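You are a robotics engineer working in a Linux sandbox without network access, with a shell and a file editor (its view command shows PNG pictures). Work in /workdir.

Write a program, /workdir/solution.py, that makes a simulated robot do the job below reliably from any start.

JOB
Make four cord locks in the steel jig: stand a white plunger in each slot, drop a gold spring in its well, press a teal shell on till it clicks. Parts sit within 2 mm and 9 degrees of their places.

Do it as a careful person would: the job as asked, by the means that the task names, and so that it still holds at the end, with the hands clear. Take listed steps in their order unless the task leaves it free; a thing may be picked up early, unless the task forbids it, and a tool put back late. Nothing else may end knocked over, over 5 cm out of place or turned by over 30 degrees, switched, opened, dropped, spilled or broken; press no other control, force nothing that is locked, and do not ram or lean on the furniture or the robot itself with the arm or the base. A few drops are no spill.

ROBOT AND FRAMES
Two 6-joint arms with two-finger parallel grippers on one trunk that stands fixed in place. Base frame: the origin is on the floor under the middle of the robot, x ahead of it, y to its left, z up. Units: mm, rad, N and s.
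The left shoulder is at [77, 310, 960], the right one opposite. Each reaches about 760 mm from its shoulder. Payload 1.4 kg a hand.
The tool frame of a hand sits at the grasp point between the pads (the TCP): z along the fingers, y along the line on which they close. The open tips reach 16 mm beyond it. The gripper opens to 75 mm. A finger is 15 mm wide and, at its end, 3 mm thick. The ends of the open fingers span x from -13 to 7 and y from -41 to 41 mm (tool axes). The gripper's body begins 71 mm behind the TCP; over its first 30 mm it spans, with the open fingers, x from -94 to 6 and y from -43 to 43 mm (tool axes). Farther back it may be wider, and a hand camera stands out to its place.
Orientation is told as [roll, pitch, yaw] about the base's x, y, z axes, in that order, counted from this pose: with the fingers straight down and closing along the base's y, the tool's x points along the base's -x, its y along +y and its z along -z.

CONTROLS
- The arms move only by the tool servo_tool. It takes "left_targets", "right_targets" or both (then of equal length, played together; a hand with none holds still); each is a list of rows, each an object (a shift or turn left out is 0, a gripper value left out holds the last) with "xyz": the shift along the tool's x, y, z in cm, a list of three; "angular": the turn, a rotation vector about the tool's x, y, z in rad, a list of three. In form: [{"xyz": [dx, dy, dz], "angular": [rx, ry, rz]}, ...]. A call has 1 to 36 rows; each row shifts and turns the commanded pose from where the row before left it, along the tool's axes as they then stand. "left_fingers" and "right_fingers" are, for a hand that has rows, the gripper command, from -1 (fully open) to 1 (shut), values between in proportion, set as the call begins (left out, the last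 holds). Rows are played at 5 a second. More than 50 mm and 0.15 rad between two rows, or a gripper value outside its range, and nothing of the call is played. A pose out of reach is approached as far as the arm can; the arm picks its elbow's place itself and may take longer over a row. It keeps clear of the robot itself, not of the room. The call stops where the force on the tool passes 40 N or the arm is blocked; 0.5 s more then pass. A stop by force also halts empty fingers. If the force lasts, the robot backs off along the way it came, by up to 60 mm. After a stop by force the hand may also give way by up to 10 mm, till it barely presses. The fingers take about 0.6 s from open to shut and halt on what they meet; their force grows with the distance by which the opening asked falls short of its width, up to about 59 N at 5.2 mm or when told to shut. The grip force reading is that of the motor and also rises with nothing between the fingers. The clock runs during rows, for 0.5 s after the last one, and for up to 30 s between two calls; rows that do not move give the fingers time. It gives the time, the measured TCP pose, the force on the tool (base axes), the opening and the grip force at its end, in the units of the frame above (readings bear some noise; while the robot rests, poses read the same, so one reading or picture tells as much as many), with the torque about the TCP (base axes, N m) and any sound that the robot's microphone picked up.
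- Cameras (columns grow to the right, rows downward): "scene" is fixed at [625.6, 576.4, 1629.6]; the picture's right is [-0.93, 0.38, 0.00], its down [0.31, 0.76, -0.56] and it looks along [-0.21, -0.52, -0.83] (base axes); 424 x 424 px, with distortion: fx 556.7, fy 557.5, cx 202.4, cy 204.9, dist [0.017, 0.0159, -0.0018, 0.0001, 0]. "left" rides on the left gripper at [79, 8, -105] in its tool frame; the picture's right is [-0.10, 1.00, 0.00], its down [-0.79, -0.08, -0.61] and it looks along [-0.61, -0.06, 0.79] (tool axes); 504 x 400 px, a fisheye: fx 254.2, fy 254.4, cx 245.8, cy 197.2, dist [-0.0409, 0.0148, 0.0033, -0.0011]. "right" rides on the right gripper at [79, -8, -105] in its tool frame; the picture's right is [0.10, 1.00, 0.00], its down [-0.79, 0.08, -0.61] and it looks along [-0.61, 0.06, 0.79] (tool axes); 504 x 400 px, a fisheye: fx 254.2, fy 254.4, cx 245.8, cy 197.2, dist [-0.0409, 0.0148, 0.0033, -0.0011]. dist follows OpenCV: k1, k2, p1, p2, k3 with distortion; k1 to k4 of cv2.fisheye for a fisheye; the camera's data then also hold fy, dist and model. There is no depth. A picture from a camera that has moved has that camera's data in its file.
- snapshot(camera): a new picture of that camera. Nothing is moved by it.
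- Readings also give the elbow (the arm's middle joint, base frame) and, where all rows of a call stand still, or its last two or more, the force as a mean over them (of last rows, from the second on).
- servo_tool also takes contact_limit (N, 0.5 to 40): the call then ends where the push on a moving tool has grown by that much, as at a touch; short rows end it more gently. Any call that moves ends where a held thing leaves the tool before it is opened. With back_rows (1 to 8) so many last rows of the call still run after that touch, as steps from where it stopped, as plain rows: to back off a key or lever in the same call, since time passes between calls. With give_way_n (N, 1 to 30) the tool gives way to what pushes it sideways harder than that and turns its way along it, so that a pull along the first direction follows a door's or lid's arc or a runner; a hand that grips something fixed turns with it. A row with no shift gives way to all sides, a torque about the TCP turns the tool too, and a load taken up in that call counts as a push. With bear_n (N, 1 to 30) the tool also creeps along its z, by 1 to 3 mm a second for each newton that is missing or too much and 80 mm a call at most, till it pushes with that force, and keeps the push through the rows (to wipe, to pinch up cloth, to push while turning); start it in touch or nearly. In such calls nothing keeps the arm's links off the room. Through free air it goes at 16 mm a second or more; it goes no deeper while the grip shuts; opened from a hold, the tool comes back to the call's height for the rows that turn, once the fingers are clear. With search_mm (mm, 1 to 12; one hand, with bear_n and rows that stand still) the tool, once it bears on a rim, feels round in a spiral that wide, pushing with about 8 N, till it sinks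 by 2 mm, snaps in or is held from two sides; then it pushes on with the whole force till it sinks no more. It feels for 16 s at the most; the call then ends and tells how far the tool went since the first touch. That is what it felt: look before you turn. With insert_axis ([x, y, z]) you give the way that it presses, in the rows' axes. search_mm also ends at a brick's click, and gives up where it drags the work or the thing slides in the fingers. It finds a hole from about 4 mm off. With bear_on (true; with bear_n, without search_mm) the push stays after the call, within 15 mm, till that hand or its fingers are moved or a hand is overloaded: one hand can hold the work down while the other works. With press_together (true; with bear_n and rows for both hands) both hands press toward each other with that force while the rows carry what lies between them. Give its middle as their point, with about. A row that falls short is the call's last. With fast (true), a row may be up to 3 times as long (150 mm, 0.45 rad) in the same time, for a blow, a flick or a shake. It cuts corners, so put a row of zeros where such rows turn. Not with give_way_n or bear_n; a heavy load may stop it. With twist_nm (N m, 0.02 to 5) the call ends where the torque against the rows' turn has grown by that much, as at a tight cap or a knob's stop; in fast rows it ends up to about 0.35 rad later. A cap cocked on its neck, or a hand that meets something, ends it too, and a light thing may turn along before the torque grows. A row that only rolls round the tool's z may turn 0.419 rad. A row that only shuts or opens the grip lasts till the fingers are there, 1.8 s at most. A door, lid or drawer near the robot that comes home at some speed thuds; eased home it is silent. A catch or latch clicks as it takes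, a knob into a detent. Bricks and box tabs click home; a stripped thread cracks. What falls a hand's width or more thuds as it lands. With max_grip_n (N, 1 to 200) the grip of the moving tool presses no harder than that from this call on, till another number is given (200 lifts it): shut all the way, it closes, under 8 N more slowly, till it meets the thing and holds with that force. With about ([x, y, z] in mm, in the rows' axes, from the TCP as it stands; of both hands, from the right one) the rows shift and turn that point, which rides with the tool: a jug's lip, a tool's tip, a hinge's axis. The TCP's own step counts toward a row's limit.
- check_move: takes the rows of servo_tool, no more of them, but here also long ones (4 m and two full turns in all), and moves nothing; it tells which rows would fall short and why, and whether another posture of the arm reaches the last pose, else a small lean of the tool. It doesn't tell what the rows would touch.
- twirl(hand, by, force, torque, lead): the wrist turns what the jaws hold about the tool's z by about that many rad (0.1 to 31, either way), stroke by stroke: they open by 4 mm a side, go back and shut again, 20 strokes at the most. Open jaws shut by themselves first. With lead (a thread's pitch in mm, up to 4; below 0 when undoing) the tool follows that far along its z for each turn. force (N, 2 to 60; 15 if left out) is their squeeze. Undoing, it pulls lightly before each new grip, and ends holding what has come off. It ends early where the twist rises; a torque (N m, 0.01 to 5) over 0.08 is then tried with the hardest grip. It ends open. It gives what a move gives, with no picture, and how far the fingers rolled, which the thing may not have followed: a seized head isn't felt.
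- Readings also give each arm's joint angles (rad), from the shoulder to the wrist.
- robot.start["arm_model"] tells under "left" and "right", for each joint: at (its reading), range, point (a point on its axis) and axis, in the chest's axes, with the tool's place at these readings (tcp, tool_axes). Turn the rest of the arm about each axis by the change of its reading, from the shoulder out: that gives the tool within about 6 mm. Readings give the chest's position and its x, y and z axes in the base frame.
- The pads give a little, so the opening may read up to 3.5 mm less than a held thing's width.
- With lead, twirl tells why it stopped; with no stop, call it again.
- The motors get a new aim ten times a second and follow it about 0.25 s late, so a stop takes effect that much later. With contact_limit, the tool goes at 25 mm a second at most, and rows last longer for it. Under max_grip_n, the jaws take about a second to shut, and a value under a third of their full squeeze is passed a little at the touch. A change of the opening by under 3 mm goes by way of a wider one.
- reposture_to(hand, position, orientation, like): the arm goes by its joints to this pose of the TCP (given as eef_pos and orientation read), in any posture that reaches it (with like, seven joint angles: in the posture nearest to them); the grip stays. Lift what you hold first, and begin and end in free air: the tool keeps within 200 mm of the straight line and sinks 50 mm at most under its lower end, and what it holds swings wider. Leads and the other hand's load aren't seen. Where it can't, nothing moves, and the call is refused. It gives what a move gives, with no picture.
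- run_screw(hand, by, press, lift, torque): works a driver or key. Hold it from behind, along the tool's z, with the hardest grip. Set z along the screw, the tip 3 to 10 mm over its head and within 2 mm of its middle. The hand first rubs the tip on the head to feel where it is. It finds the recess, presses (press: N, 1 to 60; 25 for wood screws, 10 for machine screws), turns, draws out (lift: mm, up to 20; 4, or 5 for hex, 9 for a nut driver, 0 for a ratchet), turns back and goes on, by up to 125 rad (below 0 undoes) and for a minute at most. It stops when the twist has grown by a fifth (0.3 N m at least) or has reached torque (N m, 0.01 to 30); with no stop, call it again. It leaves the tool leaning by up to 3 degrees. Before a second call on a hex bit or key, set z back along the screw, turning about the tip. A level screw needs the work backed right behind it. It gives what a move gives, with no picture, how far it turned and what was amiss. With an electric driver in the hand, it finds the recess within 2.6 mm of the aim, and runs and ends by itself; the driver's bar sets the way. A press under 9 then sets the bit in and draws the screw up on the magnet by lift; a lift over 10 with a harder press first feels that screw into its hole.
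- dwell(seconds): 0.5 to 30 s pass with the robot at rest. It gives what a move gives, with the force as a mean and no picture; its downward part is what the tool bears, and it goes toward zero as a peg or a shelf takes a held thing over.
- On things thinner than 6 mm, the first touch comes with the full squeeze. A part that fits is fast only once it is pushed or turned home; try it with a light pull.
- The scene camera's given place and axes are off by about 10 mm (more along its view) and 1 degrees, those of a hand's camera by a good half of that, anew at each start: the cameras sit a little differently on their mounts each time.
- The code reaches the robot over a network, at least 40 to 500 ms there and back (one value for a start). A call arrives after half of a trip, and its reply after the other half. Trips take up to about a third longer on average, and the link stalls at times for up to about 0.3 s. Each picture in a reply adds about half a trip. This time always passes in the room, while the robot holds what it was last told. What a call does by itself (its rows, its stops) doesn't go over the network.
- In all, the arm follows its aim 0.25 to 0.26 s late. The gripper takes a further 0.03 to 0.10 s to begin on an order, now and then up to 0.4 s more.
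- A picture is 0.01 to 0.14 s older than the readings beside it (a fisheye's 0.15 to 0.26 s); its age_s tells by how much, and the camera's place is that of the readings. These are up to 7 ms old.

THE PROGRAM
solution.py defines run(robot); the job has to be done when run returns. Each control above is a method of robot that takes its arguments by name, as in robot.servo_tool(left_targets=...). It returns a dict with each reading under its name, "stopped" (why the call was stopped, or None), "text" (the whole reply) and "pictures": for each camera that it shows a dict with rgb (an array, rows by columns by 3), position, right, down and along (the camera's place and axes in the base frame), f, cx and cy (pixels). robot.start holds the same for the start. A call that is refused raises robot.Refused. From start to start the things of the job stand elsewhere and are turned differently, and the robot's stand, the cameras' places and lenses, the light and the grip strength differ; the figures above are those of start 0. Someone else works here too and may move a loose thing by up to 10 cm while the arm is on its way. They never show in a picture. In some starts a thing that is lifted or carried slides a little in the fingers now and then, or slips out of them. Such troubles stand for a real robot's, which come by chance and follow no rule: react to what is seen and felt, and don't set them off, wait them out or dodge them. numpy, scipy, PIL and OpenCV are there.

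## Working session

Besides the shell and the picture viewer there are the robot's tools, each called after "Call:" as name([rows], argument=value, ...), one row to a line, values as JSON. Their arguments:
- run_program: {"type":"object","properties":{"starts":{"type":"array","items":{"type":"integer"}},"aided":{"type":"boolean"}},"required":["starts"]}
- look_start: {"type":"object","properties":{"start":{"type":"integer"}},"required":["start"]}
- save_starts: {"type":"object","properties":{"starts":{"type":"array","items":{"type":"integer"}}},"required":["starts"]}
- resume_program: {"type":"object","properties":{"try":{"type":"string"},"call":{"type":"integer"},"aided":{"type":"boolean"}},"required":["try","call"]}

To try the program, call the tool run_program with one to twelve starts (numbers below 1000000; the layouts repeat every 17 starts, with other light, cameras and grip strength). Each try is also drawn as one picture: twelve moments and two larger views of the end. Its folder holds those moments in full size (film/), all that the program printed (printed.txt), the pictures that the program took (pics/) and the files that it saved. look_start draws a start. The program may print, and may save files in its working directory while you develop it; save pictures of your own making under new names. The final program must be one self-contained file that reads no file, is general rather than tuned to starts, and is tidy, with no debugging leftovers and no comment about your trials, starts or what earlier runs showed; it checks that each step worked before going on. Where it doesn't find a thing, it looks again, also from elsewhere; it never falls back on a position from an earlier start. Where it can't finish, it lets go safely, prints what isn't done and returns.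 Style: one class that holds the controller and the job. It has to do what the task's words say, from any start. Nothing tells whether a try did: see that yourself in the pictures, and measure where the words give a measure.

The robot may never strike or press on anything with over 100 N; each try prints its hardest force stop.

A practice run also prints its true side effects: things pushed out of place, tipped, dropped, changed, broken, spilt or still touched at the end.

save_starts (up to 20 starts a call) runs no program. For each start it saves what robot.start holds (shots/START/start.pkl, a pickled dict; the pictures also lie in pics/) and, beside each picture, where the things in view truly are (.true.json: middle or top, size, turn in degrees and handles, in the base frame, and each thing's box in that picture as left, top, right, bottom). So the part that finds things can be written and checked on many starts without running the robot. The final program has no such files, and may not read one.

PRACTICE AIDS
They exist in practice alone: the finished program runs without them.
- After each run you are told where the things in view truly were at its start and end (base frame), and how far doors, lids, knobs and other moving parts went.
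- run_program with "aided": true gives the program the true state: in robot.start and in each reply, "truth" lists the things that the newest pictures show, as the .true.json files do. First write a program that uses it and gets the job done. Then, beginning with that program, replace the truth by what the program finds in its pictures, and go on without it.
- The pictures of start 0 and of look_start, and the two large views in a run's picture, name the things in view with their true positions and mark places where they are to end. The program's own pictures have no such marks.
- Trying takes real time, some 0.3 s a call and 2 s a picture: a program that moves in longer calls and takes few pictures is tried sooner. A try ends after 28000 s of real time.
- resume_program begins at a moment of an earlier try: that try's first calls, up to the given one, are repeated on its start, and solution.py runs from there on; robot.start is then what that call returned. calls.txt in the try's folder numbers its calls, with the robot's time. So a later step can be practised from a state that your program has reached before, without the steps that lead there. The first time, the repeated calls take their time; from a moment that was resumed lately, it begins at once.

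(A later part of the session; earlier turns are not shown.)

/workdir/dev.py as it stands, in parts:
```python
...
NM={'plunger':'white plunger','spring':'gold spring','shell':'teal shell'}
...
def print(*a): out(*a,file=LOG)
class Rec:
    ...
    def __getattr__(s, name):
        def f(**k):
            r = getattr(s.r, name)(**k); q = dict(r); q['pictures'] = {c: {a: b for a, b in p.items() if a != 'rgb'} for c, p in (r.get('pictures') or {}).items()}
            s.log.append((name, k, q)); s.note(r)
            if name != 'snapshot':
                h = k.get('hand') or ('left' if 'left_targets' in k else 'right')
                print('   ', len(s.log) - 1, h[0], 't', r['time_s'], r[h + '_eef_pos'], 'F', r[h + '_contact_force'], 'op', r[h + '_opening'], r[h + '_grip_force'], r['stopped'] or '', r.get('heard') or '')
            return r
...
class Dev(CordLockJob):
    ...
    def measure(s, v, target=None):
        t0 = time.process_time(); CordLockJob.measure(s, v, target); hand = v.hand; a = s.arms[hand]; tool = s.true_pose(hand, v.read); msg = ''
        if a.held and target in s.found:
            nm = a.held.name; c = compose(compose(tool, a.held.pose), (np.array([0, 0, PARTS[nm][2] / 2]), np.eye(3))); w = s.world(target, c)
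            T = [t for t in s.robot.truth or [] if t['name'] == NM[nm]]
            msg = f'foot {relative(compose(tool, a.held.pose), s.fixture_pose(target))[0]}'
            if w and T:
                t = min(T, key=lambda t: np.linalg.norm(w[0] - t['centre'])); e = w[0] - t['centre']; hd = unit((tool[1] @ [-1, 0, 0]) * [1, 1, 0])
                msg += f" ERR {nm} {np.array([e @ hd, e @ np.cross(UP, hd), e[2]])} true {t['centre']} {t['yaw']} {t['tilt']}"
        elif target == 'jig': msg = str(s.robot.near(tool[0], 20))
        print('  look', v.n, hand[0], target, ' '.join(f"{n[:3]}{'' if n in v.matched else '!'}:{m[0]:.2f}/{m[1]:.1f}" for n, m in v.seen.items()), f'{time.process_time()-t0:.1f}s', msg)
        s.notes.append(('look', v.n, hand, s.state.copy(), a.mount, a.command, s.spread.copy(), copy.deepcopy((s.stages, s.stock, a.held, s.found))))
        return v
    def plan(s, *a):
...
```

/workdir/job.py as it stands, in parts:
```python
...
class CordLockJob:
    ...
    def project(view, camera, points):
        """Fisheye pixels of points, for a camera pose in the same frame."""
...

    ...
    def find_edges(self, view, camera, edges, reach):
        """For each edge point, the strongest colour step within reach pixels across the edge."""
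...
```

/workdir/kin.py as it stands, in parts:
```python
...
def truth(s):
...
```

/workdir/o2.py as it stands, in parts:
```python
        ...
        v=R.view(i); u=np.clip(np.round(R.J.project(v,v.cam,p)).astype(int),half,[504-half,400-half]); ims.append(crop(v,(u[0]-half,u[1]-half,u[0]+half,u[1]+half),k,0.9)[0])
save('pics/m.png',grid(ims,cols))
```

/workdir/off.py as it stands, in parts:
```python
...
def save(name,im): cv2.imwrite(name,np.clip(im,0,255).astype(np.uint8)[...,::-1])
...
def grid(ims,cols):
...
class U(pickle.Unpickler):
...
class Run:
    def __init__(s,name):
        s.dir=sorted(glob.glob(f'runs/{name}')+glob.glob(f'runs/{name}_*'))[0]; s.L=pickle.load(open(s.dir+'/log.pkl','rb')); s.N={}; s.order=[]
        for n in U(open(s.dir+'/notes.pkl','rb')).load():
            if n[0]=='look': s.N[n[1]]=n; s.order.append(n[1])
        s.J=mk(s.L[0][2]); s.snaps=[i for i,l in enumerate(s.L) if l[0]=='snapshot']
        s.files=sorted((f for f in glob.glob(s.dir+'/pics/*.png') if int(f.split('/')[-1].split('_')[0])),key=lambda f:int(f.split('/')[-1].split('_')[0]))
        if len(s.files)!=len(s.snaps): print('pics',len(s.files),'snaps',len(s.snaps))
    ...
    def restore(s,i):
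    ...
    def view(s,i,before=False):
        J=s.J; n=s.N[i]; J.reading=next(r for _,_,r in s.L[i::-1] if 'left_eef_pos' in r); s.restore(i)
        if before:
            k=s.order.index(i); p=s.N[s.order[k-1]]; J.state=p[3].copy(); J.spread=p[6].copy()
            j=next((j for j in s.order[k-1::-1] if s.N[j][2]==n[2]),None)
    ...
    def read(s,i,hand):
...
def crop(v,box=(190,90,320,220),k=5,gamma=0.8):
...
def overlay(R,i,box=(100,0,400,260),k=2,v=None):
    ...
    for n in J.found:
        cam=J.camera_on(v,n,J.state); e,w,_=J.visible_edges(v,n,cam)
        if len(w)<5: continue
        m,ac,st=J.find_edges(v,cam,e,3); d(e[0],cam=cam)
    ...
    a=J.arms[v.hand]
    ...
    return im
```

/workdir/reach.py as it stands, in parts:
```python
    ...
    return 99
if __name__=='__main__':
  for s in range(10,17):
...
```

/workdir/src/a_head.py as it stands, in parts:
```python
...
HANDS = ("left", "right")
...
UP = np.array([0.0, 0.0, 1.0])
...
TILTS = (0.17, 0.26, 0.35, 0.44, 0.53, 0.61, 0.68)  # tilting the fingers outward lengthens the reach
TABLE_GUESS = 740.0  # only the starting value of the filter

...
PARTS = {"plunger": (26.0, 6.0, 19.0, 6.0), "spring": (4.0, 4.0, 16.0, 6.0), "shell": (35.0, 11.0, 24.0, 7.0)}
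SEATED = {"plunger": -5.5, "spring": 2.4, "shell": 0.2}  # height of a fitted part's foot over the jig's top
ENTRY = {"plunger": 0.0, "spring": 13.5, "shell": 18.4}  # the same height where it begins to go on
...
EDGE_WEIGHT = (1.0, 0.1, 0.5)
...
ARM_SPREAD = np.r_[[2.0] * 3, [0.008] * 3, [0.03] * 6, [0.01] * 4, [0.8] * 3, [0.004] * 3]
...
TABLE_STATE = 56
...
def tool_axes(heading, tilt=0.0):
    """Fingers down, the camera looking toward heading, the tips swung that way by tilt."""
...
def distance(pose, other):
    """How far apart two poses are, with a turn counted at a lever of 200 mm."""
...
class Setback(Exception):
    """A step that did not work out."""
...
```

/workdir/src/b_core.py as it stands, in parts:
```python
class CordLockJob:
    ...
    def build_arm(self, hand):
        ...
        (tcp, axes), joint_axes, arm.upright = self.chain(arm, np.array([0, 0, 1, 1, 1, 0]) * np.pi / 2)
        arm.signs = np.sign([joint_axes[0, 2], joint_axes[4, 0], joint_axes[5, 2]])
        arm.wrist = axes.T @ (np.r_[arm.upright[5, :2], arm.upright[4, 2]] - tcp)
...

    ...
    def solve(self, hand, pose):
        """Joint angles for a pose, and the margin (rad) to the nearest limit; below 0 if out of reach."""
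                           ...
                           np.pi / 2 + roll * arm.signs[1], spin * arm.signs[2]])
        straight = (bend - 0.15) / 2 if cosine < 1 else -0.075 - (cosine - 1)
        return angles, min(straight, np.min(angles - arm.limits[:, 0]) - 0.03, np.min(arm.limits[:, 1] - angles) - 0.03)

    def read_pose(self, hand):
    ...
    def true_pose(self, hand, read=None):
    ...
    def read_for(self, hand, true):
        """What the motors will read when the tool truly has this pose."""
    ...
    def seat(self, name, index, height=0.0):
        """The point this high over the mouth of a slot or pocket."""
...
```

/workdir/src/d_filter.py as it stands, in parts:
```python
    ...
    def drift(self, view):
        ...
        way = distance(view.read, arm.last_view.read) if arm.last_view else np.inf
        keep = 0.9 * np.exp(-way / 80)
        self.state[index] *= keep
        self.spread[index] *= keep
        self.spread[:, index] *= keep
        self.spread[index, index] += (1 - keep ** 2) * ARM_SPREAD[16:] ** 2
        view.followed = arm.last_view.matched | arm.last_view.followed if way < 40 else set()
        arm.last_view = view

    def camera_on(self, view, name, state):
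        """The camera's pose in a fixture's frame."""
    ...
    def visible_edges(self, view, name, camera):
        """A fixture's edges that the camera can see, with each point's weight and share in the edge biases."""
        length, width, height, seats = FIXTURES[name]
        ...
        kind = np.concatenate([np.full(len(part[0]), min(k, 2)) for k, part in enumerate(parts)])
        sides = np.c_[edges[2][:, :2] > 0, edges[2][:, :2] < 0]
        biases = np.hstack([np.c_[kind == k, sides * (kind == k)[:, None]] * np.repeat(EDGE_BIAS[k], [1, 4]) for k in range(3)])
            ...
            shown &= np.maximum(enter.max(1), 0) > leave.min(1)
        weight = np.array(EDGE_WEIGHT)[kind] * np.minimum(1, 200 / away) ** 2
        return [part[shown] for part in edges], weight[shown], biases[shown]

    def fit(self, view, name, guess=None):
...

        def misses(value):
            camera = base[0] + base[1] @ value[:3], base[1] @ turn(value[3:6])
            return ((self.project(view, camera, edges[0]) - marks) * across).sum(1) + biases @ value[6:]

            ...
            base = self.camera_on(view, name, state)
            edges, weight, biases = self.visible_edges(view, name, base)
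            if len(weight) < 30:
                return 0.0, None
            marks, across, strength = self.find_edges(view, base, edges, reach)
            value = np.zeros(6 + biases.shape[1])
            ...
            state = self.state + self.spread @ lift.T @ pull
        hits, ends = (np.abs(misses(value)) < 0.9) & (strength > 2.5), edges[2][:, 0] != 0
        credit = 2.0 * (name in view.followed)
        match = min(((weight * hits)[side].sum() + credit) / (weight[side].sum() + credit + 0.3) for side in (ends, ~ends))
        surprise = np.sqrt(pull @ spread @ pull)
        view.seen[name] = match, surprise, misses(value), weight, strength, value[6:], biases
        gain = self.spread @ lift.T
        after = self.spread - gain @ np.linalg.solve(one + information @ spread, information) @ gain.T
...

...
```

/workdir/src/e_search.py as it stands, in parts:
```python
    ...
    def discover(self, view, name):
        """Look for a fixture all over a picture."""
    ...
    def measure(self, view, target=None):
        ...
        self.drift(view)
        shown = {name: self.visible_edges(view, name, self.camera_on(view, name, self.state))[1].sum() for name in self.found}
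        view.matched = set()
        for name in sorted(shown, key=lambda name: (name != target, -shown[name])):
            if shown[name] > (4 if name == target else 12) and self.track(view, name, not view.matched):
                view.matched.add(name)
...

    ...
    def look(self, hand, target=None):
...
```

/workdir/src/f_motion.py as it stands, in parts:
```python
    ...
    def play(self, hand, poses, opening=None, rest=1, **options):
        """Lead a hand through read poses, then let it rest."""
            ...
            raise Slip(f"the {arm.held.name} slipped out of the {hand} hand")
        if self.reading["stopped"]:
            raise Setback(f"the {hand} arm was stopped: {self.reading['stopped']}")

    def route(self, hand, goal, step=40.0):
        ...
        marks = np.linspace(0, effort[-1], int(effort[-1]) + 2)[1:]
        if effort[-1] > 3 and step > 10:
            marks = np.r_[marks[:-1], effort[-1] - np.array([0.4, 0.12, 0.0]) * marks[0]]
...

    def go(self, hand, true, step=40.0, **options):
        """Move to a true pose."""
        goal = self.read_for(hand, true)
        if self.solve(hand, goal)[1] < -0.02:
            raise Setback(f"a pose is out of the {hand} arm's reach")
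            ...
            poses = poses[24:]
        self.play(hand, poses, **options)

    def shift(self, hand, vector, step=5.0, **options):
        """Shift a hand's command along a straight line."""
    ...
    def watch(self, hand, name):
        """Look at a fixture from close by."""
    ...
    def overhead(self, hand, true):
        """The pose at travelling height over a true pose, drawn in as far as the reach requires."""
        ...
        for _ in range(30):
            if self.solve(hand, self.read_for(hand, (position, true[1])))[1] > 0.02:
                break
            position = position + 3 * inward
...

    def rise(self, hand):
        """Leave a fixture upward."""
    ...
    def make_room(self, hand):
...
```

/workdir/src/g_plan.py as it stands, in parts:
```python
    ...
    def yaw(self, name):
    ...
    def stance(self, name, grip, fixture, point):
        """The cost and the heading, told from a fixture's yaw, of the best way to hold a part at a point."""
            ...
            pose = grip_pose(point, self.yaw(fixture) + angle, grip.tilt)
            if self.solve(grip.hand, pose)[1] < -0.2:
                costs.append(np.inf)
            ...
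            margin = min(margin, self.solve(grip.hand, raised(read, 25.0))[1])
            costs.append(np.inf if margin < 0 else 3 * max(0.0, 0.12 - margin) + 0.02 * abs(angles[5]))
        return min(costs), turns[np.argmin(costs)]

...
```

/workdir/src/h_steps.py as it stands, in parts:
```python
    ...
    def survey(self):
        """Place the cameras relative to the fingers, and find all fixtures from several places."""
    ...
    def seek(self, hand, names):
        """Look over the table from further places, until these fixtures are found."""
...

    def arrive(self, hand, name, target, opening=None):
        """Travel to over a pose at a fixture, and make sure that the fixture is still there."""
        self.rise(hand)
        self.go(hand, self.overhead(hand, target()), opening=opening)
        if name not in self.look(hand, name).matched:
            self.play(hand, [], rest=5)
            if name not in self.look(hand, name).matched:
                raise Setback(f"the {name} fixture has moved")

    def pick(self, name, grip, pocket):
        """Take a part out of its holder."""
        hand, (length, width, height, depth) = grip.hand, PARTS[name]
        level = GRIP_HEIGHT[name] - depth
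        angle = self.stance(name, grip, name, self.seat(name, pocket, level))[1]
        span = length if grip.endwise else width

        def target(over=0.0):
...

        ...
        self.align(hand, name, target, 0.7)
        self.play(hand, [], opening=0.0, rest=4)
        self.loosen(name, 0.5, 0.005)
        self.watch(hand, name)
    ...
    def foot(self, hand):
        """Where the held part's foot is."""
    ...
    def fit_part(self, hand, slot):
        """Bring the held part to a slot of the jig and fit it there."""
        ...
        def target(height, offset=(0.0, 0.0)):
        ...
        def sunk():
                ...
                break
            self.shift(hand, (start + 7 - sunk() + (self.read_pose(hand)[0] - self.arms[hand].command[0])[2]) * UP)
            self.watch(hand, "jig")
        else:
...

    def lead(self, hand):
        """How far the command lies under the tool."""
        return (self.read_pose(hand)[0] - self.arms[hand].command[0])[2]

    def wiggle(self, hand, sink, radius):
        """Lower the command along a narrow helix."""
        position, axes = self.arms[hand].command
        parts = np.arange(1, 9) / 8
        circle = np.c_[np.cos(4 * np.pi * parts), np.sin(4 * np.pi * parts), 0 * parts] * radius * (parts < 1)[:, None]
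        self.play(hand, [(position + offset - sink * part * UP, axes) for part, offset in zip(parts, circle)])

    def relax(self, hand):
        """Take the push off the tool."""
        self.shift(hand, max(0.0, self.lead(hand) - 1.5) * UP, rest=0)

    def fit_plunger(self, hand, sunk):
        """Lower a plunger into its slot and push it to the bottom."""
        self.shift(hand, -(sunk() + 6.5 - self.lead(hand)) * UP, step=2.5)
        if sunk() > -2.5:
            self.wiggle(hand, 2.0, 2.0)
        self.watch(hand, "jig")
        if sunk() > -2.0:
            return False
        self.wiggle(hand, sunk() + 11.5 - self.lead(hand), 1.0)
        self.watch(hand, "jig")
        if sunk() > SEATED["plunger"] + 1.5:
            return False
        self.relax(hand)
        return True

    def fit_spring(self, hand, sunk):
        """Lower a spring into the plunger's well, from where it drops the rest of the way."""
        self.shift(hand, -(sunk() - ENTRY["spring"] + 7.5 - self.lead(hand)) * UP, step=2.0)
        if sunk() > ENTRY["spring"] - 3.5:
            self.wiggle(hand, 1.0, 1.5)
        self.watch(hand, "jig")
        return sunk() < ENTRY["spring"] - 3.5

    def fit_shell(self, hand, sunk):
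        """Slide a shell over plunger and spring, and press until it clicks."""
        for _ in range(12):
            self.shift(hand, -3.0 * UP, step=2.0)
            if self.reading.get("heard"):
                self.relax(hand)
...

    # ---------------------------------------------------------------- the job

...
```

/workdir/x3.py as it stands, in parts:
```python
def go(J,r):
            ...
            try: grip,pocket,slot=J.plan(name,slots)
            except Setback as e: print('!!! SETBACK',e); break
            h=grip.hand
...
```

```bash
cd /workdir; cat > ed.py <<'E'
def sub(f,a,b):
    f='/workdir/'+f; s=open(f).read(); assert s.count(a)==1,(f,a[:60],s.count(a)); open(f,'w').write(s.replace(a,b))
def between(f,a,b,new):
    f='/workdir/'+f; s=open(f).read(); i=s.index(a); j=s.index(b,i+1) if b else len(s); open(f,'w').write(s[:i]+new+s[j:])
E
python3 - <<'E'
from ed import *
sub('src/a_head.py',"TABLE_GUESS =","ELBOW = SimpleNamespace(least=0.55, travel=0.8, good=1.05)  # a nearly straight arm is unsteady\nTABLE_GUESS =")
sub('src/b_core.py',"""        arm.signs = np.sign(""","""        arm.limits[2, 0] = ELBOW.least
        arm.signs = np.sign(""")
sub('src/b_core.py',"""        straight = (bend - 0.15) / 2 if cosine < 1 else -0.075 - (cosine - 1)
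        return angles, min(straight, np.min(angles - arm.limits[:, 0]) - 0.03, np.min(arm.limits[:, 1] - angles) - 0.03)
""","""        return angles, np.min(np.r_[angles - arm.limits[:, 0], arm.limits[:, 1] - angles]) - 0.03 - max(0.0, cosine - 1)
""")
sub('src/f_motion.py',"if effort[-1] > 3 and step > 10:","if distance(start, goal) > 25 and step > 10:")
sub('src/f_motion.py',"""            if self.solve(hand, self.read_for(hand, (position, true[1])))[1] > 0.02:
""","""            if self.solve(hand, self.read_for(hand, (position, true[1])))[0][2] > ELBOW.travel:
""")
sub('src/f_motion.py',"""        if self.reading["stopped"]:
            raise""","""        if self.reading["stopped"] and poses:
            raise""")
sub('src/f_motion.py','''    def go(self, hand, true, step=40.0, **options):''','''    def go(self, hand, true, step=40.0, rest=2, **options):''')
sub('src/f_motion.py','''        self.play(hand, poses, **options)

    def shift''','''        self.play(hand, poses, rest=rest, **options)

    def shift''')
sub('src/f_motion.py',"if self.solve(hand, goal)[1] < -0.02:","if self.solve(hand, goal)[1] < -0.03:")
sub('src/g_plan.py',"""            if self.solve(grip.hand, pose)[1] < -0.2:""","""            if self.solve(grip.hand, pose)[1] < -0.45:""")
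sub('src/g_plan.py',"""            costs.append(np.inf if margin < 0 else 3 * max(0.0, 0.12 - margin) + 0.02 * abs(angles[5]))
""","""            strain = 2 * max(0.0, 0.1 - margin) + 2 * max(0.0, ELBOW.good - angles[2]) ** 2 + 0.02 * abs(angles[5])
            costs.append(strain if margin > 0 else np.inf)
""")
# match score
sub('src/d_filter.py',"""        keep = 0.9 * np.exp(-way / 80)
""","""        keep = 0.9 * np.exp(-way / 80)
        load = max(1.0, abs(self.push(view.hand)) / 4)
""")
sub('src/d_filter.py',"(1 - keep ** 2) * ARM_SPREAD[16:] ** 2","(load ** 2 - keep ** 2) * ARM_SPREAD[16:] ** 2")
sub('src/d_filter.py',"if way < 40 else set()","if way < 110 else set()")
sub('src/d_filter.py',"""        view.followed = arm.last_view.matched | arm.last_view.followed if""","""        view.followed = arm.last_view.matched or arm.last_view.followed if""")
sub('src/d_filter.py','''        """A fixture's edges that the camera can see, with each point's weight and share in the edge biases."""''','''        """The points on a fixture's edges that the camera can see; the outer ones stand against the table."""''')
sub('src/d_filter.py',"""        sides = np.c_[""","""        outer = kind == 1
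        outer[:top.sum()] = face[top] < 5
        sides = np.c_[""")
sub('src/d_filter.py',"""        weight = np.array(EDGE_WEIGHT)[kind] * np.minimum(1, 200 / away) ** 2
        return [part[shown] for part in edges], weight[shown], biases[shown]
""","""        return SimpleNamespace(model=[part[shown] for part in edges], kind=kind[shown], outer=outer[shown],
                               nearness=np.minimum(1, 200 / away[shown]) ** 2, biases=biases[shown])
""")
sub('src/d_filter.py',"""            return ((self.project(view, camera, edges[0]) - marks) * across).sum(1) + biases @ value[6:]""","""            return ((self.project(view, camera, edges.model[0]) - marks) * across).sum(1) + biases @ value[6:]""")
sub('src/d_filter.py',"""            edges, weight, biases = self.visible_edges(view, name, base)
""","""            edges = self.visible_edges(view, name, base)
            weight, biases = np.array(EDGE_WEIGHT)[edges.kind] * edges.nearness, edges.biases
""")
sub('src/d_filter.py',"self.find_edges(view, base, edges, reach)","self.find_edges(view, base, edges.model, reach)")
between('src/d_filter.py',"        hits, ends =","        surprise =","""        hits = (np.abs(misses(value)) < np.where(edges.kind == 1, 1.4, 0.9)) & (strength > 2.5)
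        ends, count = edges.model[2][:, 0] != 0, edges.nearness * np.where(edges.outer, 1.0, np.where(hits, 0.7, 0.2))
        credit = 2.0 * (name in view.followed)
        match = min(((count * hits)[side].sum() + credit) / (count[side].sum() + credit + 0.3) for side in (ends, ~ends))
""")
sub('src/d_filter.py',"""        view.seen[name] = match, surprise, misses(value), weight, strength, value[6:], biases
""","""        view.seen.setdefault(name, []).append((match, surprise))
""")
sub('src/e_search.py',"""        shown = {name: self.visible_edges(view, name, self.camera_on(view, name, self.state))[1].sum() for name in self.found}
""","""        shown = {name: self.visible_edges(view, name, self.camera_on(view, name, self.state)).nearness.sum()
                 for name in self.found}
""")
sub('src/e_search.py',"(4 if name == target else 12)","(4 if name == target else 16)")
sub('dev.py',"""{m[0]:.2f}/{m[1]:.1f}" for n, m in v.seen.items())""","""" + ','.join(f'{a:.2f}/{b:.1f}' for a, b in m) for n, m in v.seen.items())""")
sub('off.py',"e,w,_=J.visible_edges(v,n,cam)\n        if len(w)<5","e=J.visible_edges(v,n,cam).model\n        if len(e[0])<5")
between('src/h_steps.py',"    def arrive(","    def pick(",'''    def arrive(self, hand, name, target, opening=None):
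        """Travel to over a pose at a fixture, and make sure that the fixture is still there."""
        self.rise(hand)
        self.go(hand, self.overhead(hand, target()), opening=opening)
        if name in self.look(hand, name).matched:
            return
        self.play(hand, [], rest=5)
        if name in (view := self.look(hand, name)).matched:
            return
        self.found.discard(name)
        if not self.discover(view, name):
            self.seek(hand, {name})
        raise Setback(f"the {name} fixture is not where it was")

''')
sub('src/h_steps.py',"""        self.play(hand, [], opening=0.0, rest=4)
""","""        self.play(hand, [], opening=span + 2.5)
        self.play(hand, [], opening=0.0, rest=3)
""")
between('src/h_steps.py',"    def lead(","    def wiggle(",'''    def lead(self, hand):
        """How far the command lies under the tool."""
        return (self.read_pose(hand)[0] - self.arms[hand].command[0])[2]

    def push(self, hand):
        return self.reading[hand + "_contact_force"][2]

    def press(self, hand, way, force):
        """Lower the command by this way at most, until the tool pushes with this force; true at a click."""
        while way > 0 and self.push(hand) < force and self.lead(hand) < force + 2:
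            self.shift(hand, -min(way, 2.0) * UP, rest=0)
            way -= 2.0
            if self.reading.get("heard"):
                return True
        return False

''')
between('src/h_steps.py',"    def relax(","    # ---------------------------------------------------------------- the job",'''    def relax(self, hand):
        """Take the push off the tool."""
        self.shift(hand, max(0.0, self.lead(hand) - 1.5) * UP)

    def fit_plunger(self, hand, sunk):
        """Lower a plunger into its slot until it stands on the bottom."""
        self.press(hand, 16.0, 5.0)
        for radius in (1.2, 2.2):
            if sunk() > SEATED["plunger"] + 1.2:
                self.wiggle(hand, 0.5, radius)
                self.press(hand, 8.0, 6.0)
        self.relax(hand)
        self.watch(hand, "jig")
        return sunk() < SEATED["plunger"] + 2.5

    def fit_spring(self, hand, sunk):
        """Lower a spring into the plunger's well, from where it drops the rest of the way."""
        depth = ENTRY["spring"] - 3.5
        self.press(hand, sunk() - depth + 4.0 - self.lead(hand), 4.0)
        if sunk() > depth:
            self.wiggle(hand, 1.0, 1.5)
            self.press(hand, sunk() - depth + 4.0 - self.lead(hand), 4.0)
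        self.watch(hand, "jig")
        return sunk() < depth

    def fit_shell(self, hand, sunk):
        """Slide a shell over plunger and spring, and press until it clicks."""
        clicked = self.press(hand, 30.0, 8.0) or sunk() < 7.0 and self.press(hand, 14.0, 20.0)
        self.relax(hand)
        return clicked

''')
sub('src/h_steps.py',"""            self.shift(hand, (start + 7 - sunk() + (self.read_pose(hand)[0] - self.arms[hand].command[0])[2]) * UP)
""","""            self.shift(hand, (start + 7 - sunk() + self.lead(hand)) * UP)
""")
E
cat > x4.py <<'E'
def around(J,h,point,tag,r,name):
    ids=[]; base=J.arms[h].upright[0]; az=np.arctan2(*(point-base)[1::-1])
    for a in (-1.5,-0.5,0.5,1.5):
        for tilt,back in ((0.17,15),(0.35,5),(0.5,5),(0.5,30)):
            pose=np.r_[point[:2]-back*np.array([np.cos(az+a),np.sin(az+a)]),J.state[TABLE_STATE]+95],tool_axes(az+a,tilt)
            q,m=J.solve(h,J.read_for(h,pose))
            if m>0 and q[2]>0.7:
                J.go(h,pose,opening=70.0); ids.append(J.look(h).n); break
    T=[(t['centre'],t['yaw'],t['tilt']) for t in r.truth or [] if t['name']==NM[name]]
    print('!!! DROP',tag,name,point,ids,T); J.notes.append(('drop',tag,name,point,ids,T))
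def go(J,r):
    rng=np.random.default_rng(int(abs(r.start['left_eef_pos'][0])*10)); J.survey(); J.notes.append(('surveyed',len(r.log)))
    for name,what in (('plunger','fit'),('plunger','fit'),('spring','fit'),('plunger','holder'),('spring','holder'),('shell','holder'),('spring','table'),('shell','table'),('shell','jig'),('spring','jig'),('plunger','jig')):
        stage=list(PARTS).index(name); slots=[s for s in range(4) if J.stages[s]==stage]
        try:
            grip,pocket,slot=J.plan(name,slots or [1]); h=grip.hand; J.make_room(h); J.pick(name,grip,pocket)
            if what=='fit': J.fit_part(h,slot); continue
            if what=='holder': J.shift(h,rng.uniform(10,45)*UP,step=15)
            else:
                held=J.arms[h].held; ang=J.stance(name,grip,'jig',J.seat('jig',slot,20))[1]; A=tool_axes(J.yaw('jig')+ang,held.tilt)
                P=J.seat('jig',slot,ENTRY[name]+rng.uniform(12,45))-A@held.pose[0]
                if what=='table': P=0.5*(P+J.true_pose(h)[0])+np.r_[rng.uniform(-30,30,2),0]; P[2]=rng.uniform(825,850)
                J.rise(h); J.go(h,J.overhead(h,(P,A)))
                J.go(h,(P,A))
            point=J.foot(h); J.arms[h].held=None
            J.shift(h,np.r_[rng.normal(0,2,2),8],opening=J.reading[h+'_opening']+14,rest=5)
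            J.rise(h); around(J,h,point,what,r,name); J.rise(h)
        except Setback as e:
            print('!!! SETBACK',name,what,e)
            for h in HANDS:
                if J.arms[h].held: J.arms[h].held=None; J.play(h,[],opening=30.0,rest=3)
                try: J.rise(h)
                except Setback: pass
E
sh mk.sh x4.py; python3 t14.py
```

```text
0  |  X X X X |  r39 r35 X X |  rE30 rE25 rE25 rE20 3
1  |  l10 l10 l10 l10 |  l10 l10 r10 l10 |  r25 r15 r10 r10 9
2  |  r20 l10 l10 l10 |  r10 l10 r10 l10 |  r15 r10 r10 r10 9
3  |  l10 l10 l10 l10 |  l10 r10 r10 r10 |  l15 r10 r10 r10 9
4  |  l10 l10 l10 l10 |  l10 l10 l10 l10 |  r20 l15 l10 l10 8
5  |  l25 l15 l10 l10 |  r20 l15 l10 l10 |  rE30 l39 r30 r20 7
6  |  rE39 l35 X X |  r39 r30 r20 r10 |  rE25 r39 rE20 r30 6
7  |  l10 l10 l10 l10 |  l10 l10 l10 l10 |  r15 r10 r10 r10 9
8  |  l30 l20 r20 l15 |  l15 r10 r10 r10 |  r15 r10 r10 r10 8
9  |  l10 l10 l10 r15 |  l10 r10 r10 r10 |  r15 r10 r10 r10 9
missing 10 plunger
10  |  l10 l10 l10 r10 |  l10 l10 r10 r10 |  r10 r10 r10 r10 9
11  |  rE30 rE25 l35 l25 |  l20 r20 r15 r10 |  r30 r25 r15 r10 6
12  |  l10 l10 l10 l10 |  l10 l10 l10 r10 |  l25 r25 r15 r10 8
13  |  l10 l10 l10 l10 |  l10 l10 l10 l10 |  l20 l20 l10 l10 10
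14  |  rE30 r35 X X |  r35 r25 r15 X |  r35 r25 r15 X 4
15  |  l10 l10 l10 l10 |  l10 l10 l10 l10 |  l25 l20 l15 l10 6
16  |  l25 r25 r25 l20 |  l20 r20 l15 r15 |  r39 r30 r20 r15 8
```

Call:
run_program(starts=[35,36,38,41,42,46], aided=true)

```text
start 35: the program ran to its end; ended at 435 s after 337 calls; force stops 0; side effects: none; picture: runs/012_start35/film.png
truly, at the start (base frame, mm): steel jig middle [415.0, 40.0, 750.0], turned -90.0 degrees; white plunger middle [277.0, 245.0, 762.0], turned -84.0 degrees; white plunger middle [283.0, 186.0, 762.0], turned -84.0 degrees; white plunger middle [324.0, 251.0, 762.0], turned -84.0 degrees; white plunger middle [331.0, 191.0, 762.0], turned -84.0 degrees; teal shell middle [447.0, -119.0, 763.0], turned -93.0 degrees; teal shell middle [444.0, -179.0, 763.0], turned -93.0 degrees; teal shell middle [495.0, -122.0, 763.0], turned -93.0 degrees; teal shell middle [492.0, -182.0, 763.0], turned -93.0 degrees; plunger holder middle [304.0, 218.0, 749.0], turned -84.0 degrees; spring holder middle [361.0, 9.0, 749.0], turned -89.0 degrees; finished teal lock middle [295.0, -120.0, 746.0], turned -78.0 degrees; lid middle [560.0, 100.0, 799.0], turned 98.0 degrees; lidded box for finished locks middle [560.0, 100.0, 770.0], turned 98.0 degrees; shell holder middle [470.0, -150.0, 749.0], turned -93.0 degrees; ink pad middle [620.0, -200.0, 748.0], turned 90.0 degrees
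truly, at the end (base frame, mm): steel jig middle [415.0, 40.0, 750.0], turned -90.0 degrees; white plunger middle [415.0, 17.0, 765.0], turned -90.0 degrees; white plunger middle [282.0, 192.0, 765.0], turned 97.0 degrees; gold spring middle [394.0, 27.0, 769.0], turned 161.0 degrees; white plunger middle [416.0, -29.0, 765.0], turned -90.0 degrees; white plunger middle [331.0, 183.0, 765.0], turned 97.0 degrees; teal shell middle [412.0, -73.0, 746.0], turned -41.0 degrees; teal shell middle [444.0, -179.0, 763.0], turned -93.0 degrees; teal shell middle [418.0, -29.0, 775.0], turned -90.0 degrees; teal shell middle [492.0, -182.0, 763.0], turned -93.0 degrees; plunger holder middle [303.0, 218.0, 749.0], turned -84.0 degrees; spring holder middle [361.0, 9.0, 749.0], turned -89.0 degrees; lid middle [560.0, 100.0, 799.0], turned 98.0 degrees; lidded box for finished locks middle [560.0, 100.0, 770.0], turned 98.0 degrees; finished teal lock middle [295.0, -120.0, 746.0], turned -78.0 degrees; shell holder middle [470.0, -150.0, 749.0], turned -93.0 degrees
END stages [2, 1, 0, 0] calls 338

start 36: the program ran to its end; ended at 539 s after 369 calls; force stops 0; side effects: none; picture: runs/012_start36/film.png
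truly, at the start (base frame, mm): steel jig middle [415.0, -10.0, 750.0], turned -90.0 degrees; white plunger middle [352.0, 188.0, 762.0], turned -85.0 degrees; white plunger middle [358.0, 129.0, 762.0], turned -85.0 degrees; white plunger middle [400.0, 193.0, 762.0], turned -85.0 degrees; white plunger middle [406.0, 133.0, 762.0], turned -85.0 degrees; teal shell middle [405.0, -207.0, 763.0], turned -73.0 degrees; teal shell middle [423.0, -265.0, 763.0], turned -73.0 degrees; teal shell middle [451.0, -193.0, 763.0], turned -73.0 degrees; teal shell middle [469.0, -251.0, 763.0], turned -73.0 degrees; spring holder middle [328.0, 15.0, 749.0], turned -64.0 degrees; finished teal lock middle [295.0, -170.0, 746.0], turned -78.0 degrees; shell holder middle [437.0, -229.0, 749.0], turned -73.0 degrees; plunger holder middle [379.0, 161.0, 749.0], turned -85.0 degrees; lid middle [560.0, 50.0, 799.0], turned 98.0 degrees; lidded box for finished locks middle [560.0, 50.0, 770.0], turned 98.0 degrees; ink pad middle [620.0, -250.0, 748.0], turned 90.0 degrees
truly, at the end (base frame, mm): steel jig middle [415.0, -10.0, 750.0], turned -90.0 degrees; white plunger middle [352.0, 188.0, 763.0], turned -84.0 degrees; gold spring middle [309.0, 64.0, 760.0], turned -37.0 degrees; white plunger middle [415.0, -79.0, 765.0], turned -91.0 degrees; gold spring middle [372.0, -73.0, 742.0], turned -156.0 degrees; white plunger middle [405.0, -32.0, 764.0], turned -93.0 degrees; white plunger middle [416.0, 59.0, 765.0], turned -90.0 degrees; teal shell middle [419.0, 60.0, 774.0], turned 90.0 degrees; teal shell middle [425.0, -264.0, 763.0], turned -73.0 degrees; teal shell middle [451.0, -194.0, 763.0], turned -73.0 degrees; teal shell middle [451.0, -126.0, 746.0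], turned 113.0 degrees; spring holder middle [328.0, 15.0, 749.0], turned -64.0 degrees; lid middle [560.0, 50.0, 799.0], turned 98.0 degrees; lidded box for finished locks middle [560.0, 50.0, 770.0], turned 98.0 degrees; finished teal lock middle [295.0, -170.0, 746.0], turned -78.0 degrees; shell holder middle [437.0, -229.0, 749.0], turned -73.0 degrees
END stages [1, 0, 0, 2] calls 370

start 38: the program ran to its end; ended at 468 s after 331 calls; force stops 0; side effects: none; picture: runs/012_start38/film.png
truly, at the start (base frame, mm): steel jig middle [248.0, 255.0, 750.0], turned -88.0 degrees; white plunger middle [346.0, 287.0, 762.0], turned -89.0 degrees; white plunger middle [347.0, 227.0, 762.0], turned -89.0 degrees; white plunger middle [394.0, 288.0, 762.0], turned -89.0 degrees; white plunger middle [395.0, 228.0, 762.0], turned -89.0 degrees; teal shell middle [365.0, -39.0, 763.0], turned -79.0 degrees; teal shell middle [377.0, -98.0, 763.0], turned -79.0 degrees; teal shell middle [412.0, -30.0, 763.0], turned -79.0 degrees; teal shell middle [424.0, -89.0, 763.0], turned -79.0 degrees; finished teal lock middle [245.0, -120.0, 746.0], turned -78.0 degrees; shell holder middle [395.0, -64.0, 749.0], turned -79.0 degrees; spring holder middle [325.0, 114.0, 749.0], turned -92.0 degrees; plunger holder middle [370.0, 258.0, 749.0], turned -89.0 degrees; lid middle [510.0, 100.0, 799.0], turned 98.0 degrees; lidded box for finished locks middle [510.0, 100.0, 770.0], turned 98.0 degrees; ink pad middle [570.0, -200.0, 748.0], turned 90.0 degrees
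truly, at the end (base frame, mm): steel jig middle [248.0, 255.0, 750.0], turned -88.0 degrees; white plunger middle [260.0, 186.0, 764.0], turned 99.0 degrees; gold spring middle [264.0, 246.0, 769.0], turned 92.0 degrees; white plunger middle [247.0, 278.0, 765.0], turned -89.0 degrees; gold spring middle [325.0, 132.0, 760.0], turned 158.0 degrees; white plunger middle [384.0, 300.0, 761.0], turned 176.0 degrees; gold spring middle [325.0, 95.0, 760.0], turned -137.0 degrees; teal shell middle [365.0, -39.0, 763.0], turned -78.0 degrees; teal shell middle [245.0, 324.0, 774.0], turned 92.0 degrees; teal shell middle [396.0, 170.0, 746.0], turned -117.0 degrees; teal shell middle [424.0, -89.0, 763.0], turned -78.0 degrees; spring holder middle [325.0, 114.0, 749.0], turned -92.0 degrees; plunger holder middle [370.0, 258.0, 749.0], turned -89.0 degrees; lid middle [510.0, 100.0, 799.0], turned 98.0 degrees; lidded box for finished locks middle [510.0, 100.0, 770.0], turned 98.0 degrees; shell holder middle [395.0, -64.0, 749.0], turned -78.0 degrees
END stages [0, 0, 1, 2] calls 332

start 41: the program ran to its end; ended at 518 s after 394 calls; force stops 0; side effects: none; picture: runs/012_start41/film.png
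truly, at the start (base frame, mm): steel jig middle [365.0, 40.0, 750.0], turned -90.0 degrees; white plunger middle [296.0, 239.0, 762.0], turned -62.0 degrees; gold spring middle [277.0, 113.0, 760.0], turned 88.0 degrees; white plunger middle [323.0, 186.0, 762.0], turned -62.0 degrees; gold spring middle [275.0, 77.0, 760.0], turned 158.0 degrees; white plunger middle [338.0, 261.0, 762.0], turned -62.0 degrees; gold spring middle [274.0, 41.0, 760.0], turned -132.0 degrees; white plunger middle [366.0, 208.0, 762.0], turned -62.0 degrees; gold spring middle [272.0, 5.0, 760.0], turned -62.0 degrees; teal shell middle [328.0, -160.0, 763.0], turned -77.0 degrees; teal shell middle [341.0, -218.0, 763.0], turned -77.0 degrees; teal shell middle [375.0, -149.0, 763.0], turned -77.0 degrees; teal shell middle [388.0, -208.0, 763.0], turned -77.0 degrees; shell holder middle [358.0, -184.0, 749.0], turned -77.0 degrees; finished teal lock middle [245.0, -120.0, 746.0], turned -78.0 degrees; spring holder middle [274.0, 59.0, 749.0], turned -92.0 degrees
truly, at the end (base frame, mm): steel jig middle [365.0, 40.0, 750.0], turned -90.0 degrees; white plunger middle [358.0, 16.0, 764.0], turned -97.0 degrees; gold spring middle [315.0, 42.0, 748.0], turned 90.0 degrees; white plunger middle [397.0, 220.0, 743.0], turned -71.0 degrees; white plunger middle [365.0, -29.0, 765.0], turned -90.0 degrees; gold spring middle [278.0, -6.0, 760.0], turned 109.0 degrees; white plunger middle [365.0, 63.0, 765.0], turned -89.0 degrees; gold spring middle [373.0, 6.0, 763.0], turned 169.0 degrees; teal shell middle [325.0, -159.0, 762.0], turned -74.0 degrees; teal shell middle [365.0, 63.0, 774.0], turned 92.0 degrees; teal shell middle [379.0, -35.0, 773.0], turned -89.0 degrees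; teal shell middle [388.0, -208.0, 763.0], turned -77.0 degrees; spring holder middle [274.0, 59.0, 749.0], turned -92.0 degrees; lid middle [510.0, 100.0, 799.0], turned 98.0 degrees; lidded box for finished locks middle [510.0, 100.0, 770.0], turned 98.0 degrees; finished teal lock middle [245.0, -120.0, 746.0], turned -78.0 degrees
END stages [1, 0, 2, 0] calls 395

start 42: the program ran to its end; ended at 503 s after 345 calls; force stops 0; side effects: none; picture: runs/012_start42/film.png
truly, at the start (base frame, mm): steel jig middle [465.0, -60.0, 750.0], turned -90.0 degrees; white plunger middle [391.0, 158.0, 762.0], turned -84.0 degrees; white plunger middle [397.0, 99.0, 762.0], turned -84.0 degrees; white plunger middle [438.0, 163.0, 762.0], turned -84.0 degrees; white plunger middle [445.0, 104.0, 762.0], turned -84.0 degrees; teal shell middle [475.0, -217.0, 763.0], turned -93.0 degrees; teal shell middle [472.0, -277.0, 763.0], turned -93.0 degrees; teal shell middle [523.0, -219.0, 763.0], turned -93.0 degrees; teal shell middle [520.0, -279.0, 763.0], turned -93.0 degrees; finished teal lock middle [345.0, -220.0, 746.0], turned -78.0 degrees; narrow yellow prong middle [318.0, 513.0, 745.0], turned -94.0 degrees; shell holder middle [497.0, -248.0, 749.0], turned -93.0 degrees; spring holder middle [340.0, -28.0, 749.0], turned -121.0 degrees; plunger holder middle [418.0, 131.0, 749.0], turned -84.0 degrees; lid middle [610.0, 0.0, 799.0], turned 98.0 degrees; ink pad middle [670.0, -300.0, 748.0], turned 90.0 degrees
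truly, at the end (base frame, mm): steel jig middle [465.0, -60.0, 750.0], turned -90.0 degrees; white plunger middle [465.0, -37.0, 765.0], turned -90.0 degrees; white plunger middle [404.0, -16.0, 749.0], turned 93.0 degrees; gold spring middle [343.0, -26.0, 760.0], turned -41.0 degrees; white plunger middle [472.0, 10.0, 764.0], turned -91.0 degrees; gold spring middle [420.0, -32.0, 748.0], turned -171.0 degrees; white plunger middle [465.0, -83.0, 765.0], turned -90.0 degrees; teal shell middle [474.0, -217.0, 763.0], turned -93.0 degrees; teal shell middle [465.0, -83.0, 774.0], turned -89.0 degrees; teal shell middle [506.0, -151.0, 752.0], turned -91.0 degrees; teal shell middle [520.0, -279.0, 763.0], turned -93.0 degrees; spring holder middle [339.0, -27.0, 749.0], turned -121.0 degrees; lid middle [610.0, 0.0, 799.0], turned 98.0 degrees; plunger holder middle [417.0, 131.0, 749.0], turned -84.0 degrees; lidded box for finished locks middle [610.0, 0.0, 770.0], turned 98.0 degrees; finished teal lock middle [345.0, -220.0, 746.0], turned -78.0 degrees
END stages [0, 2, 1, 0] calls 346

start 46: the program ran to its end; ended at 388 s after 274 calls; force stops 0; side effects: none; picture: runs/012_start46/film.png
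truly, at the start (base frame, mm): steel jig middle [415.0, 90.0, 750.0], turned -90.0 degrees; white plunger middle [320.0, 319.0, 762.0], turned -106.0 degrees; white plunger middle [304.0, 261.0, 762.0], turned -106.0 degrees; white plunger middle [366.0, 306.0, 762.0], turned -106.0 degrees; white plunger middle [350.0, 248.0, 762.0], turned -106.0 degrees; teal shell middle [447.0, -99.0, 763.0], turned -79.0 degrees; teal shell middle [459.0, -157.0, 763.0], turned -79.0 degrees; teal shell middle [494.0, -89.0, 763.0], turned -79.0 degrees; teal shell middle [506.0, -148.0, 763.0], turned -79.0 degrees; spring holder middle [342.0, 117.0, 749.0], turned -79.0 degrees; plunger holder middle [335.0, 283.0, 749.0], turned -106.0 degrees; lid middle [560.0, 150.0, 799.0], turned 98.0 degrees; finished teal lock middle [295.0, -70.0, 746.0], turned -78.0 degrees; lidded box for finished locks middle [560.0, 150.0, 770.0], turned 98.0 degrees; shell holder middle [477.0, -123.0, 749.0], turned -79.0 degrees
truly, at the end (base frame, mm): steel jig middle [415.0, 90.0, 750.0], turned -90.0 degrees; white plunger middle [415.0, 159.0, 765.0], turned 91.0 degrees; white plunger middle [415.0, 67.0, 765.0], turned 91.0 degrees; white plunger middle [426.0, 24.0, 764.0], turned 91.0 degrees; white plunger middle [349.0, 240.0, 765.0], turned 74.0 degrees; teal shell middle [447.0, -99.0, 763.0], turned -79.0 degrees; teal shell middle [459.0, -157.0, 763.0], turned -79.0 degrees; teal shell middle [494.0, -89.0, 763.0], turned -79.0 degrees; teal shell middle [506.0, -148.0, 763.0], turned -79.0 degrees; spring holder middle [342.0, 118.0, 749.0], turned -79.0 degrees; finished teal lock middle [295.0, -70.0, 746.0], turned -78.0 degrees; shell holder middle [477.0,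 -123.0, 749.0], turned -79.0 degrees; lid middle [560.0, 150.0, 799.0], turned 98.0 degrees; lidded box for finished locks middle [560.0, 150.0, 770.0], turned 98.0 degrees; plunger holder middle [336.0, 283.0, 749.0], turned -106.0 degrees; CHECKED stamp middle [690.0, -30.0, 779.0], turned 100.0 degrees
END stages [0, 1, 0, 2] calls 275
```

```bash
cd /workdir; for d in runs/012_*; do echo == $d; grep -E '!!! (SETB|MOVED)|Error' $d/dev.txt | cut -c1-150; done; cat > drops.py <<'E'
from off import *
def samples(pat='012_*',kind=None):
    out=[]
    for d in sorted(glob.glob('runs/'+pat)):
        R=Run(d[5:]); notes=U(open(d+'/notes.pkl','rb')).load(); known=[]
        for n in notes:
            if n[0]!='drop': continue
            _,tag,name,point,ids,T=n; R.restore(ids[-1]); J=R.J
            T={tuple(t['centre']):(np.array(t['centre']),t['yaw'],t['tilt']) for i in ids for t in R.L[i][2].get('truth',[]) if t['name'].endswith(name)}.values()
            fixed=[J.seat(name,p) for p in J.stock[name]]+[J.seat('jig',s) for s in range(4) if J.stages[s]>list(PARTS).index(name)]
            T=[t for t in T if all(np.linalg.norm((t[0]-f)[:2])>4 for f in fixed) and all(np.linalg.norm(t[0]-k)>3 for k in known)]
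            t=min(T,key=lambda t:np.linalg.norm((t[0]-point)[:2])) if T else None
            if t: known.append(t[0])
            if kind in (None,name): out.append(SimpleNamespace(R=R,run=d[-2:],tag=tag,name=name,point=point,ids=ids,truth=t))
    return out
if __name__=='__main__':
    ims=[]
    for s in samples(kind=sys.argv[1]):
        print(s.run,s.tag,s.point.round(),s.ids,s.truth and (s.truth[0],s.truth[1],s.truth[2]))
        if not s.truth: continue
        half=int(sys.argv[2])
        for i in s.ids[:4:2]:
            v=s.R.view(i); u=np.clip(np.round(s.R.J.project(v,v.cam,s.truth[0])).astype(int),half,[504-half,400-half]); ims.append(crop(v,(u[0]-half,u[1]-half,u[0]+half,u[1]+half),110/half,0.9)[0])
    save('pics/m.png',grid(ims,8))
E
python3 drops.py spring 28
```

```text
== runs/012_start35
!!! SETBACK shell holder the shell fixture is not where it was
!!! SETBACK plunger jig the plunger slipped out of the left hand
== runs/012_start36
== runs/012_start38
!!! SETBACK spring jig the spring fixture is not where it was
== runs/012_start41
== runs/012_start42
!!! SETBACK spring jig the spring fixture is not where it was
== runs/012_start46
!!! SETBACK spring holder the spring fixture is not where it was
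!!! SETBACK shell holder the shell fixture is not where it was
!!! SETBACK shell table the shell fixture is not where it was
!!! SETBACK shell jig the shell fixture is not where it was
35 holder [369. -38. 784.] [194, 196, 198, 200] (array([362., -45., 760.]), -60.0, 0)
35 table [402.  33. 817.] [228, 230, 232, 234] (array([394.,  27., 769.]), 161.0, 0)
35 jig [421.  24. 803.] [311, 313, 315, 317] (array([414.,  17., 771.]), 88.0, 0)
36 holder [295.  63. 794.] [183, 185, 187, 189] (array([309.,  64., 760.]), -37.0, 90)
36 table [354. -42. 820.] [241, 243, 245, 247] (array([372., -73., 742.]), -156.0, 90)
36 jig [406. -78. 795.] [331, 333, 335, 337] (array([415., -80., 771.]), -142.0, 0)
38 holder [321.  93. 778.] [173, 175, 177, 179] (array([325.,  95., 760.]), -137.0, 14)
38 table [264. 244. 808.] [230, 232, 234, 236] (array([264., 246., 769.]), 92.0, 0)
41 holder [270.  41. 786.] [192, 194, 196, 198] (array([272.,   5., 760.]), -61.0, 0)
41 table [311.  44. 822.] [258, 260, 262, 264] (array([315.,  42., 748.]), 90.0, 0)
41 jig [365. -28. 792.] [353, 355, 357, 359] (array([373.,   6., 763.]), 169.0, 90)
42 holder [342. -10. 799.] [182, 184, 186, 188] (array([343., -26., 760.]), -41.0, 90)
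42 table [415. -29. 811.] [239, 241, 243, 245] (array([420., -32., 748.]), -171.0, 0)
46 table [351. 137. 822.] [194, 196, 198, 200] (array([360., 127., 748.]), 161.0, 0)
46 jig [407.  79. 811.] [237, 239, 241, 243] (array([461.,  68., 742.]), -90.0, 90)
```

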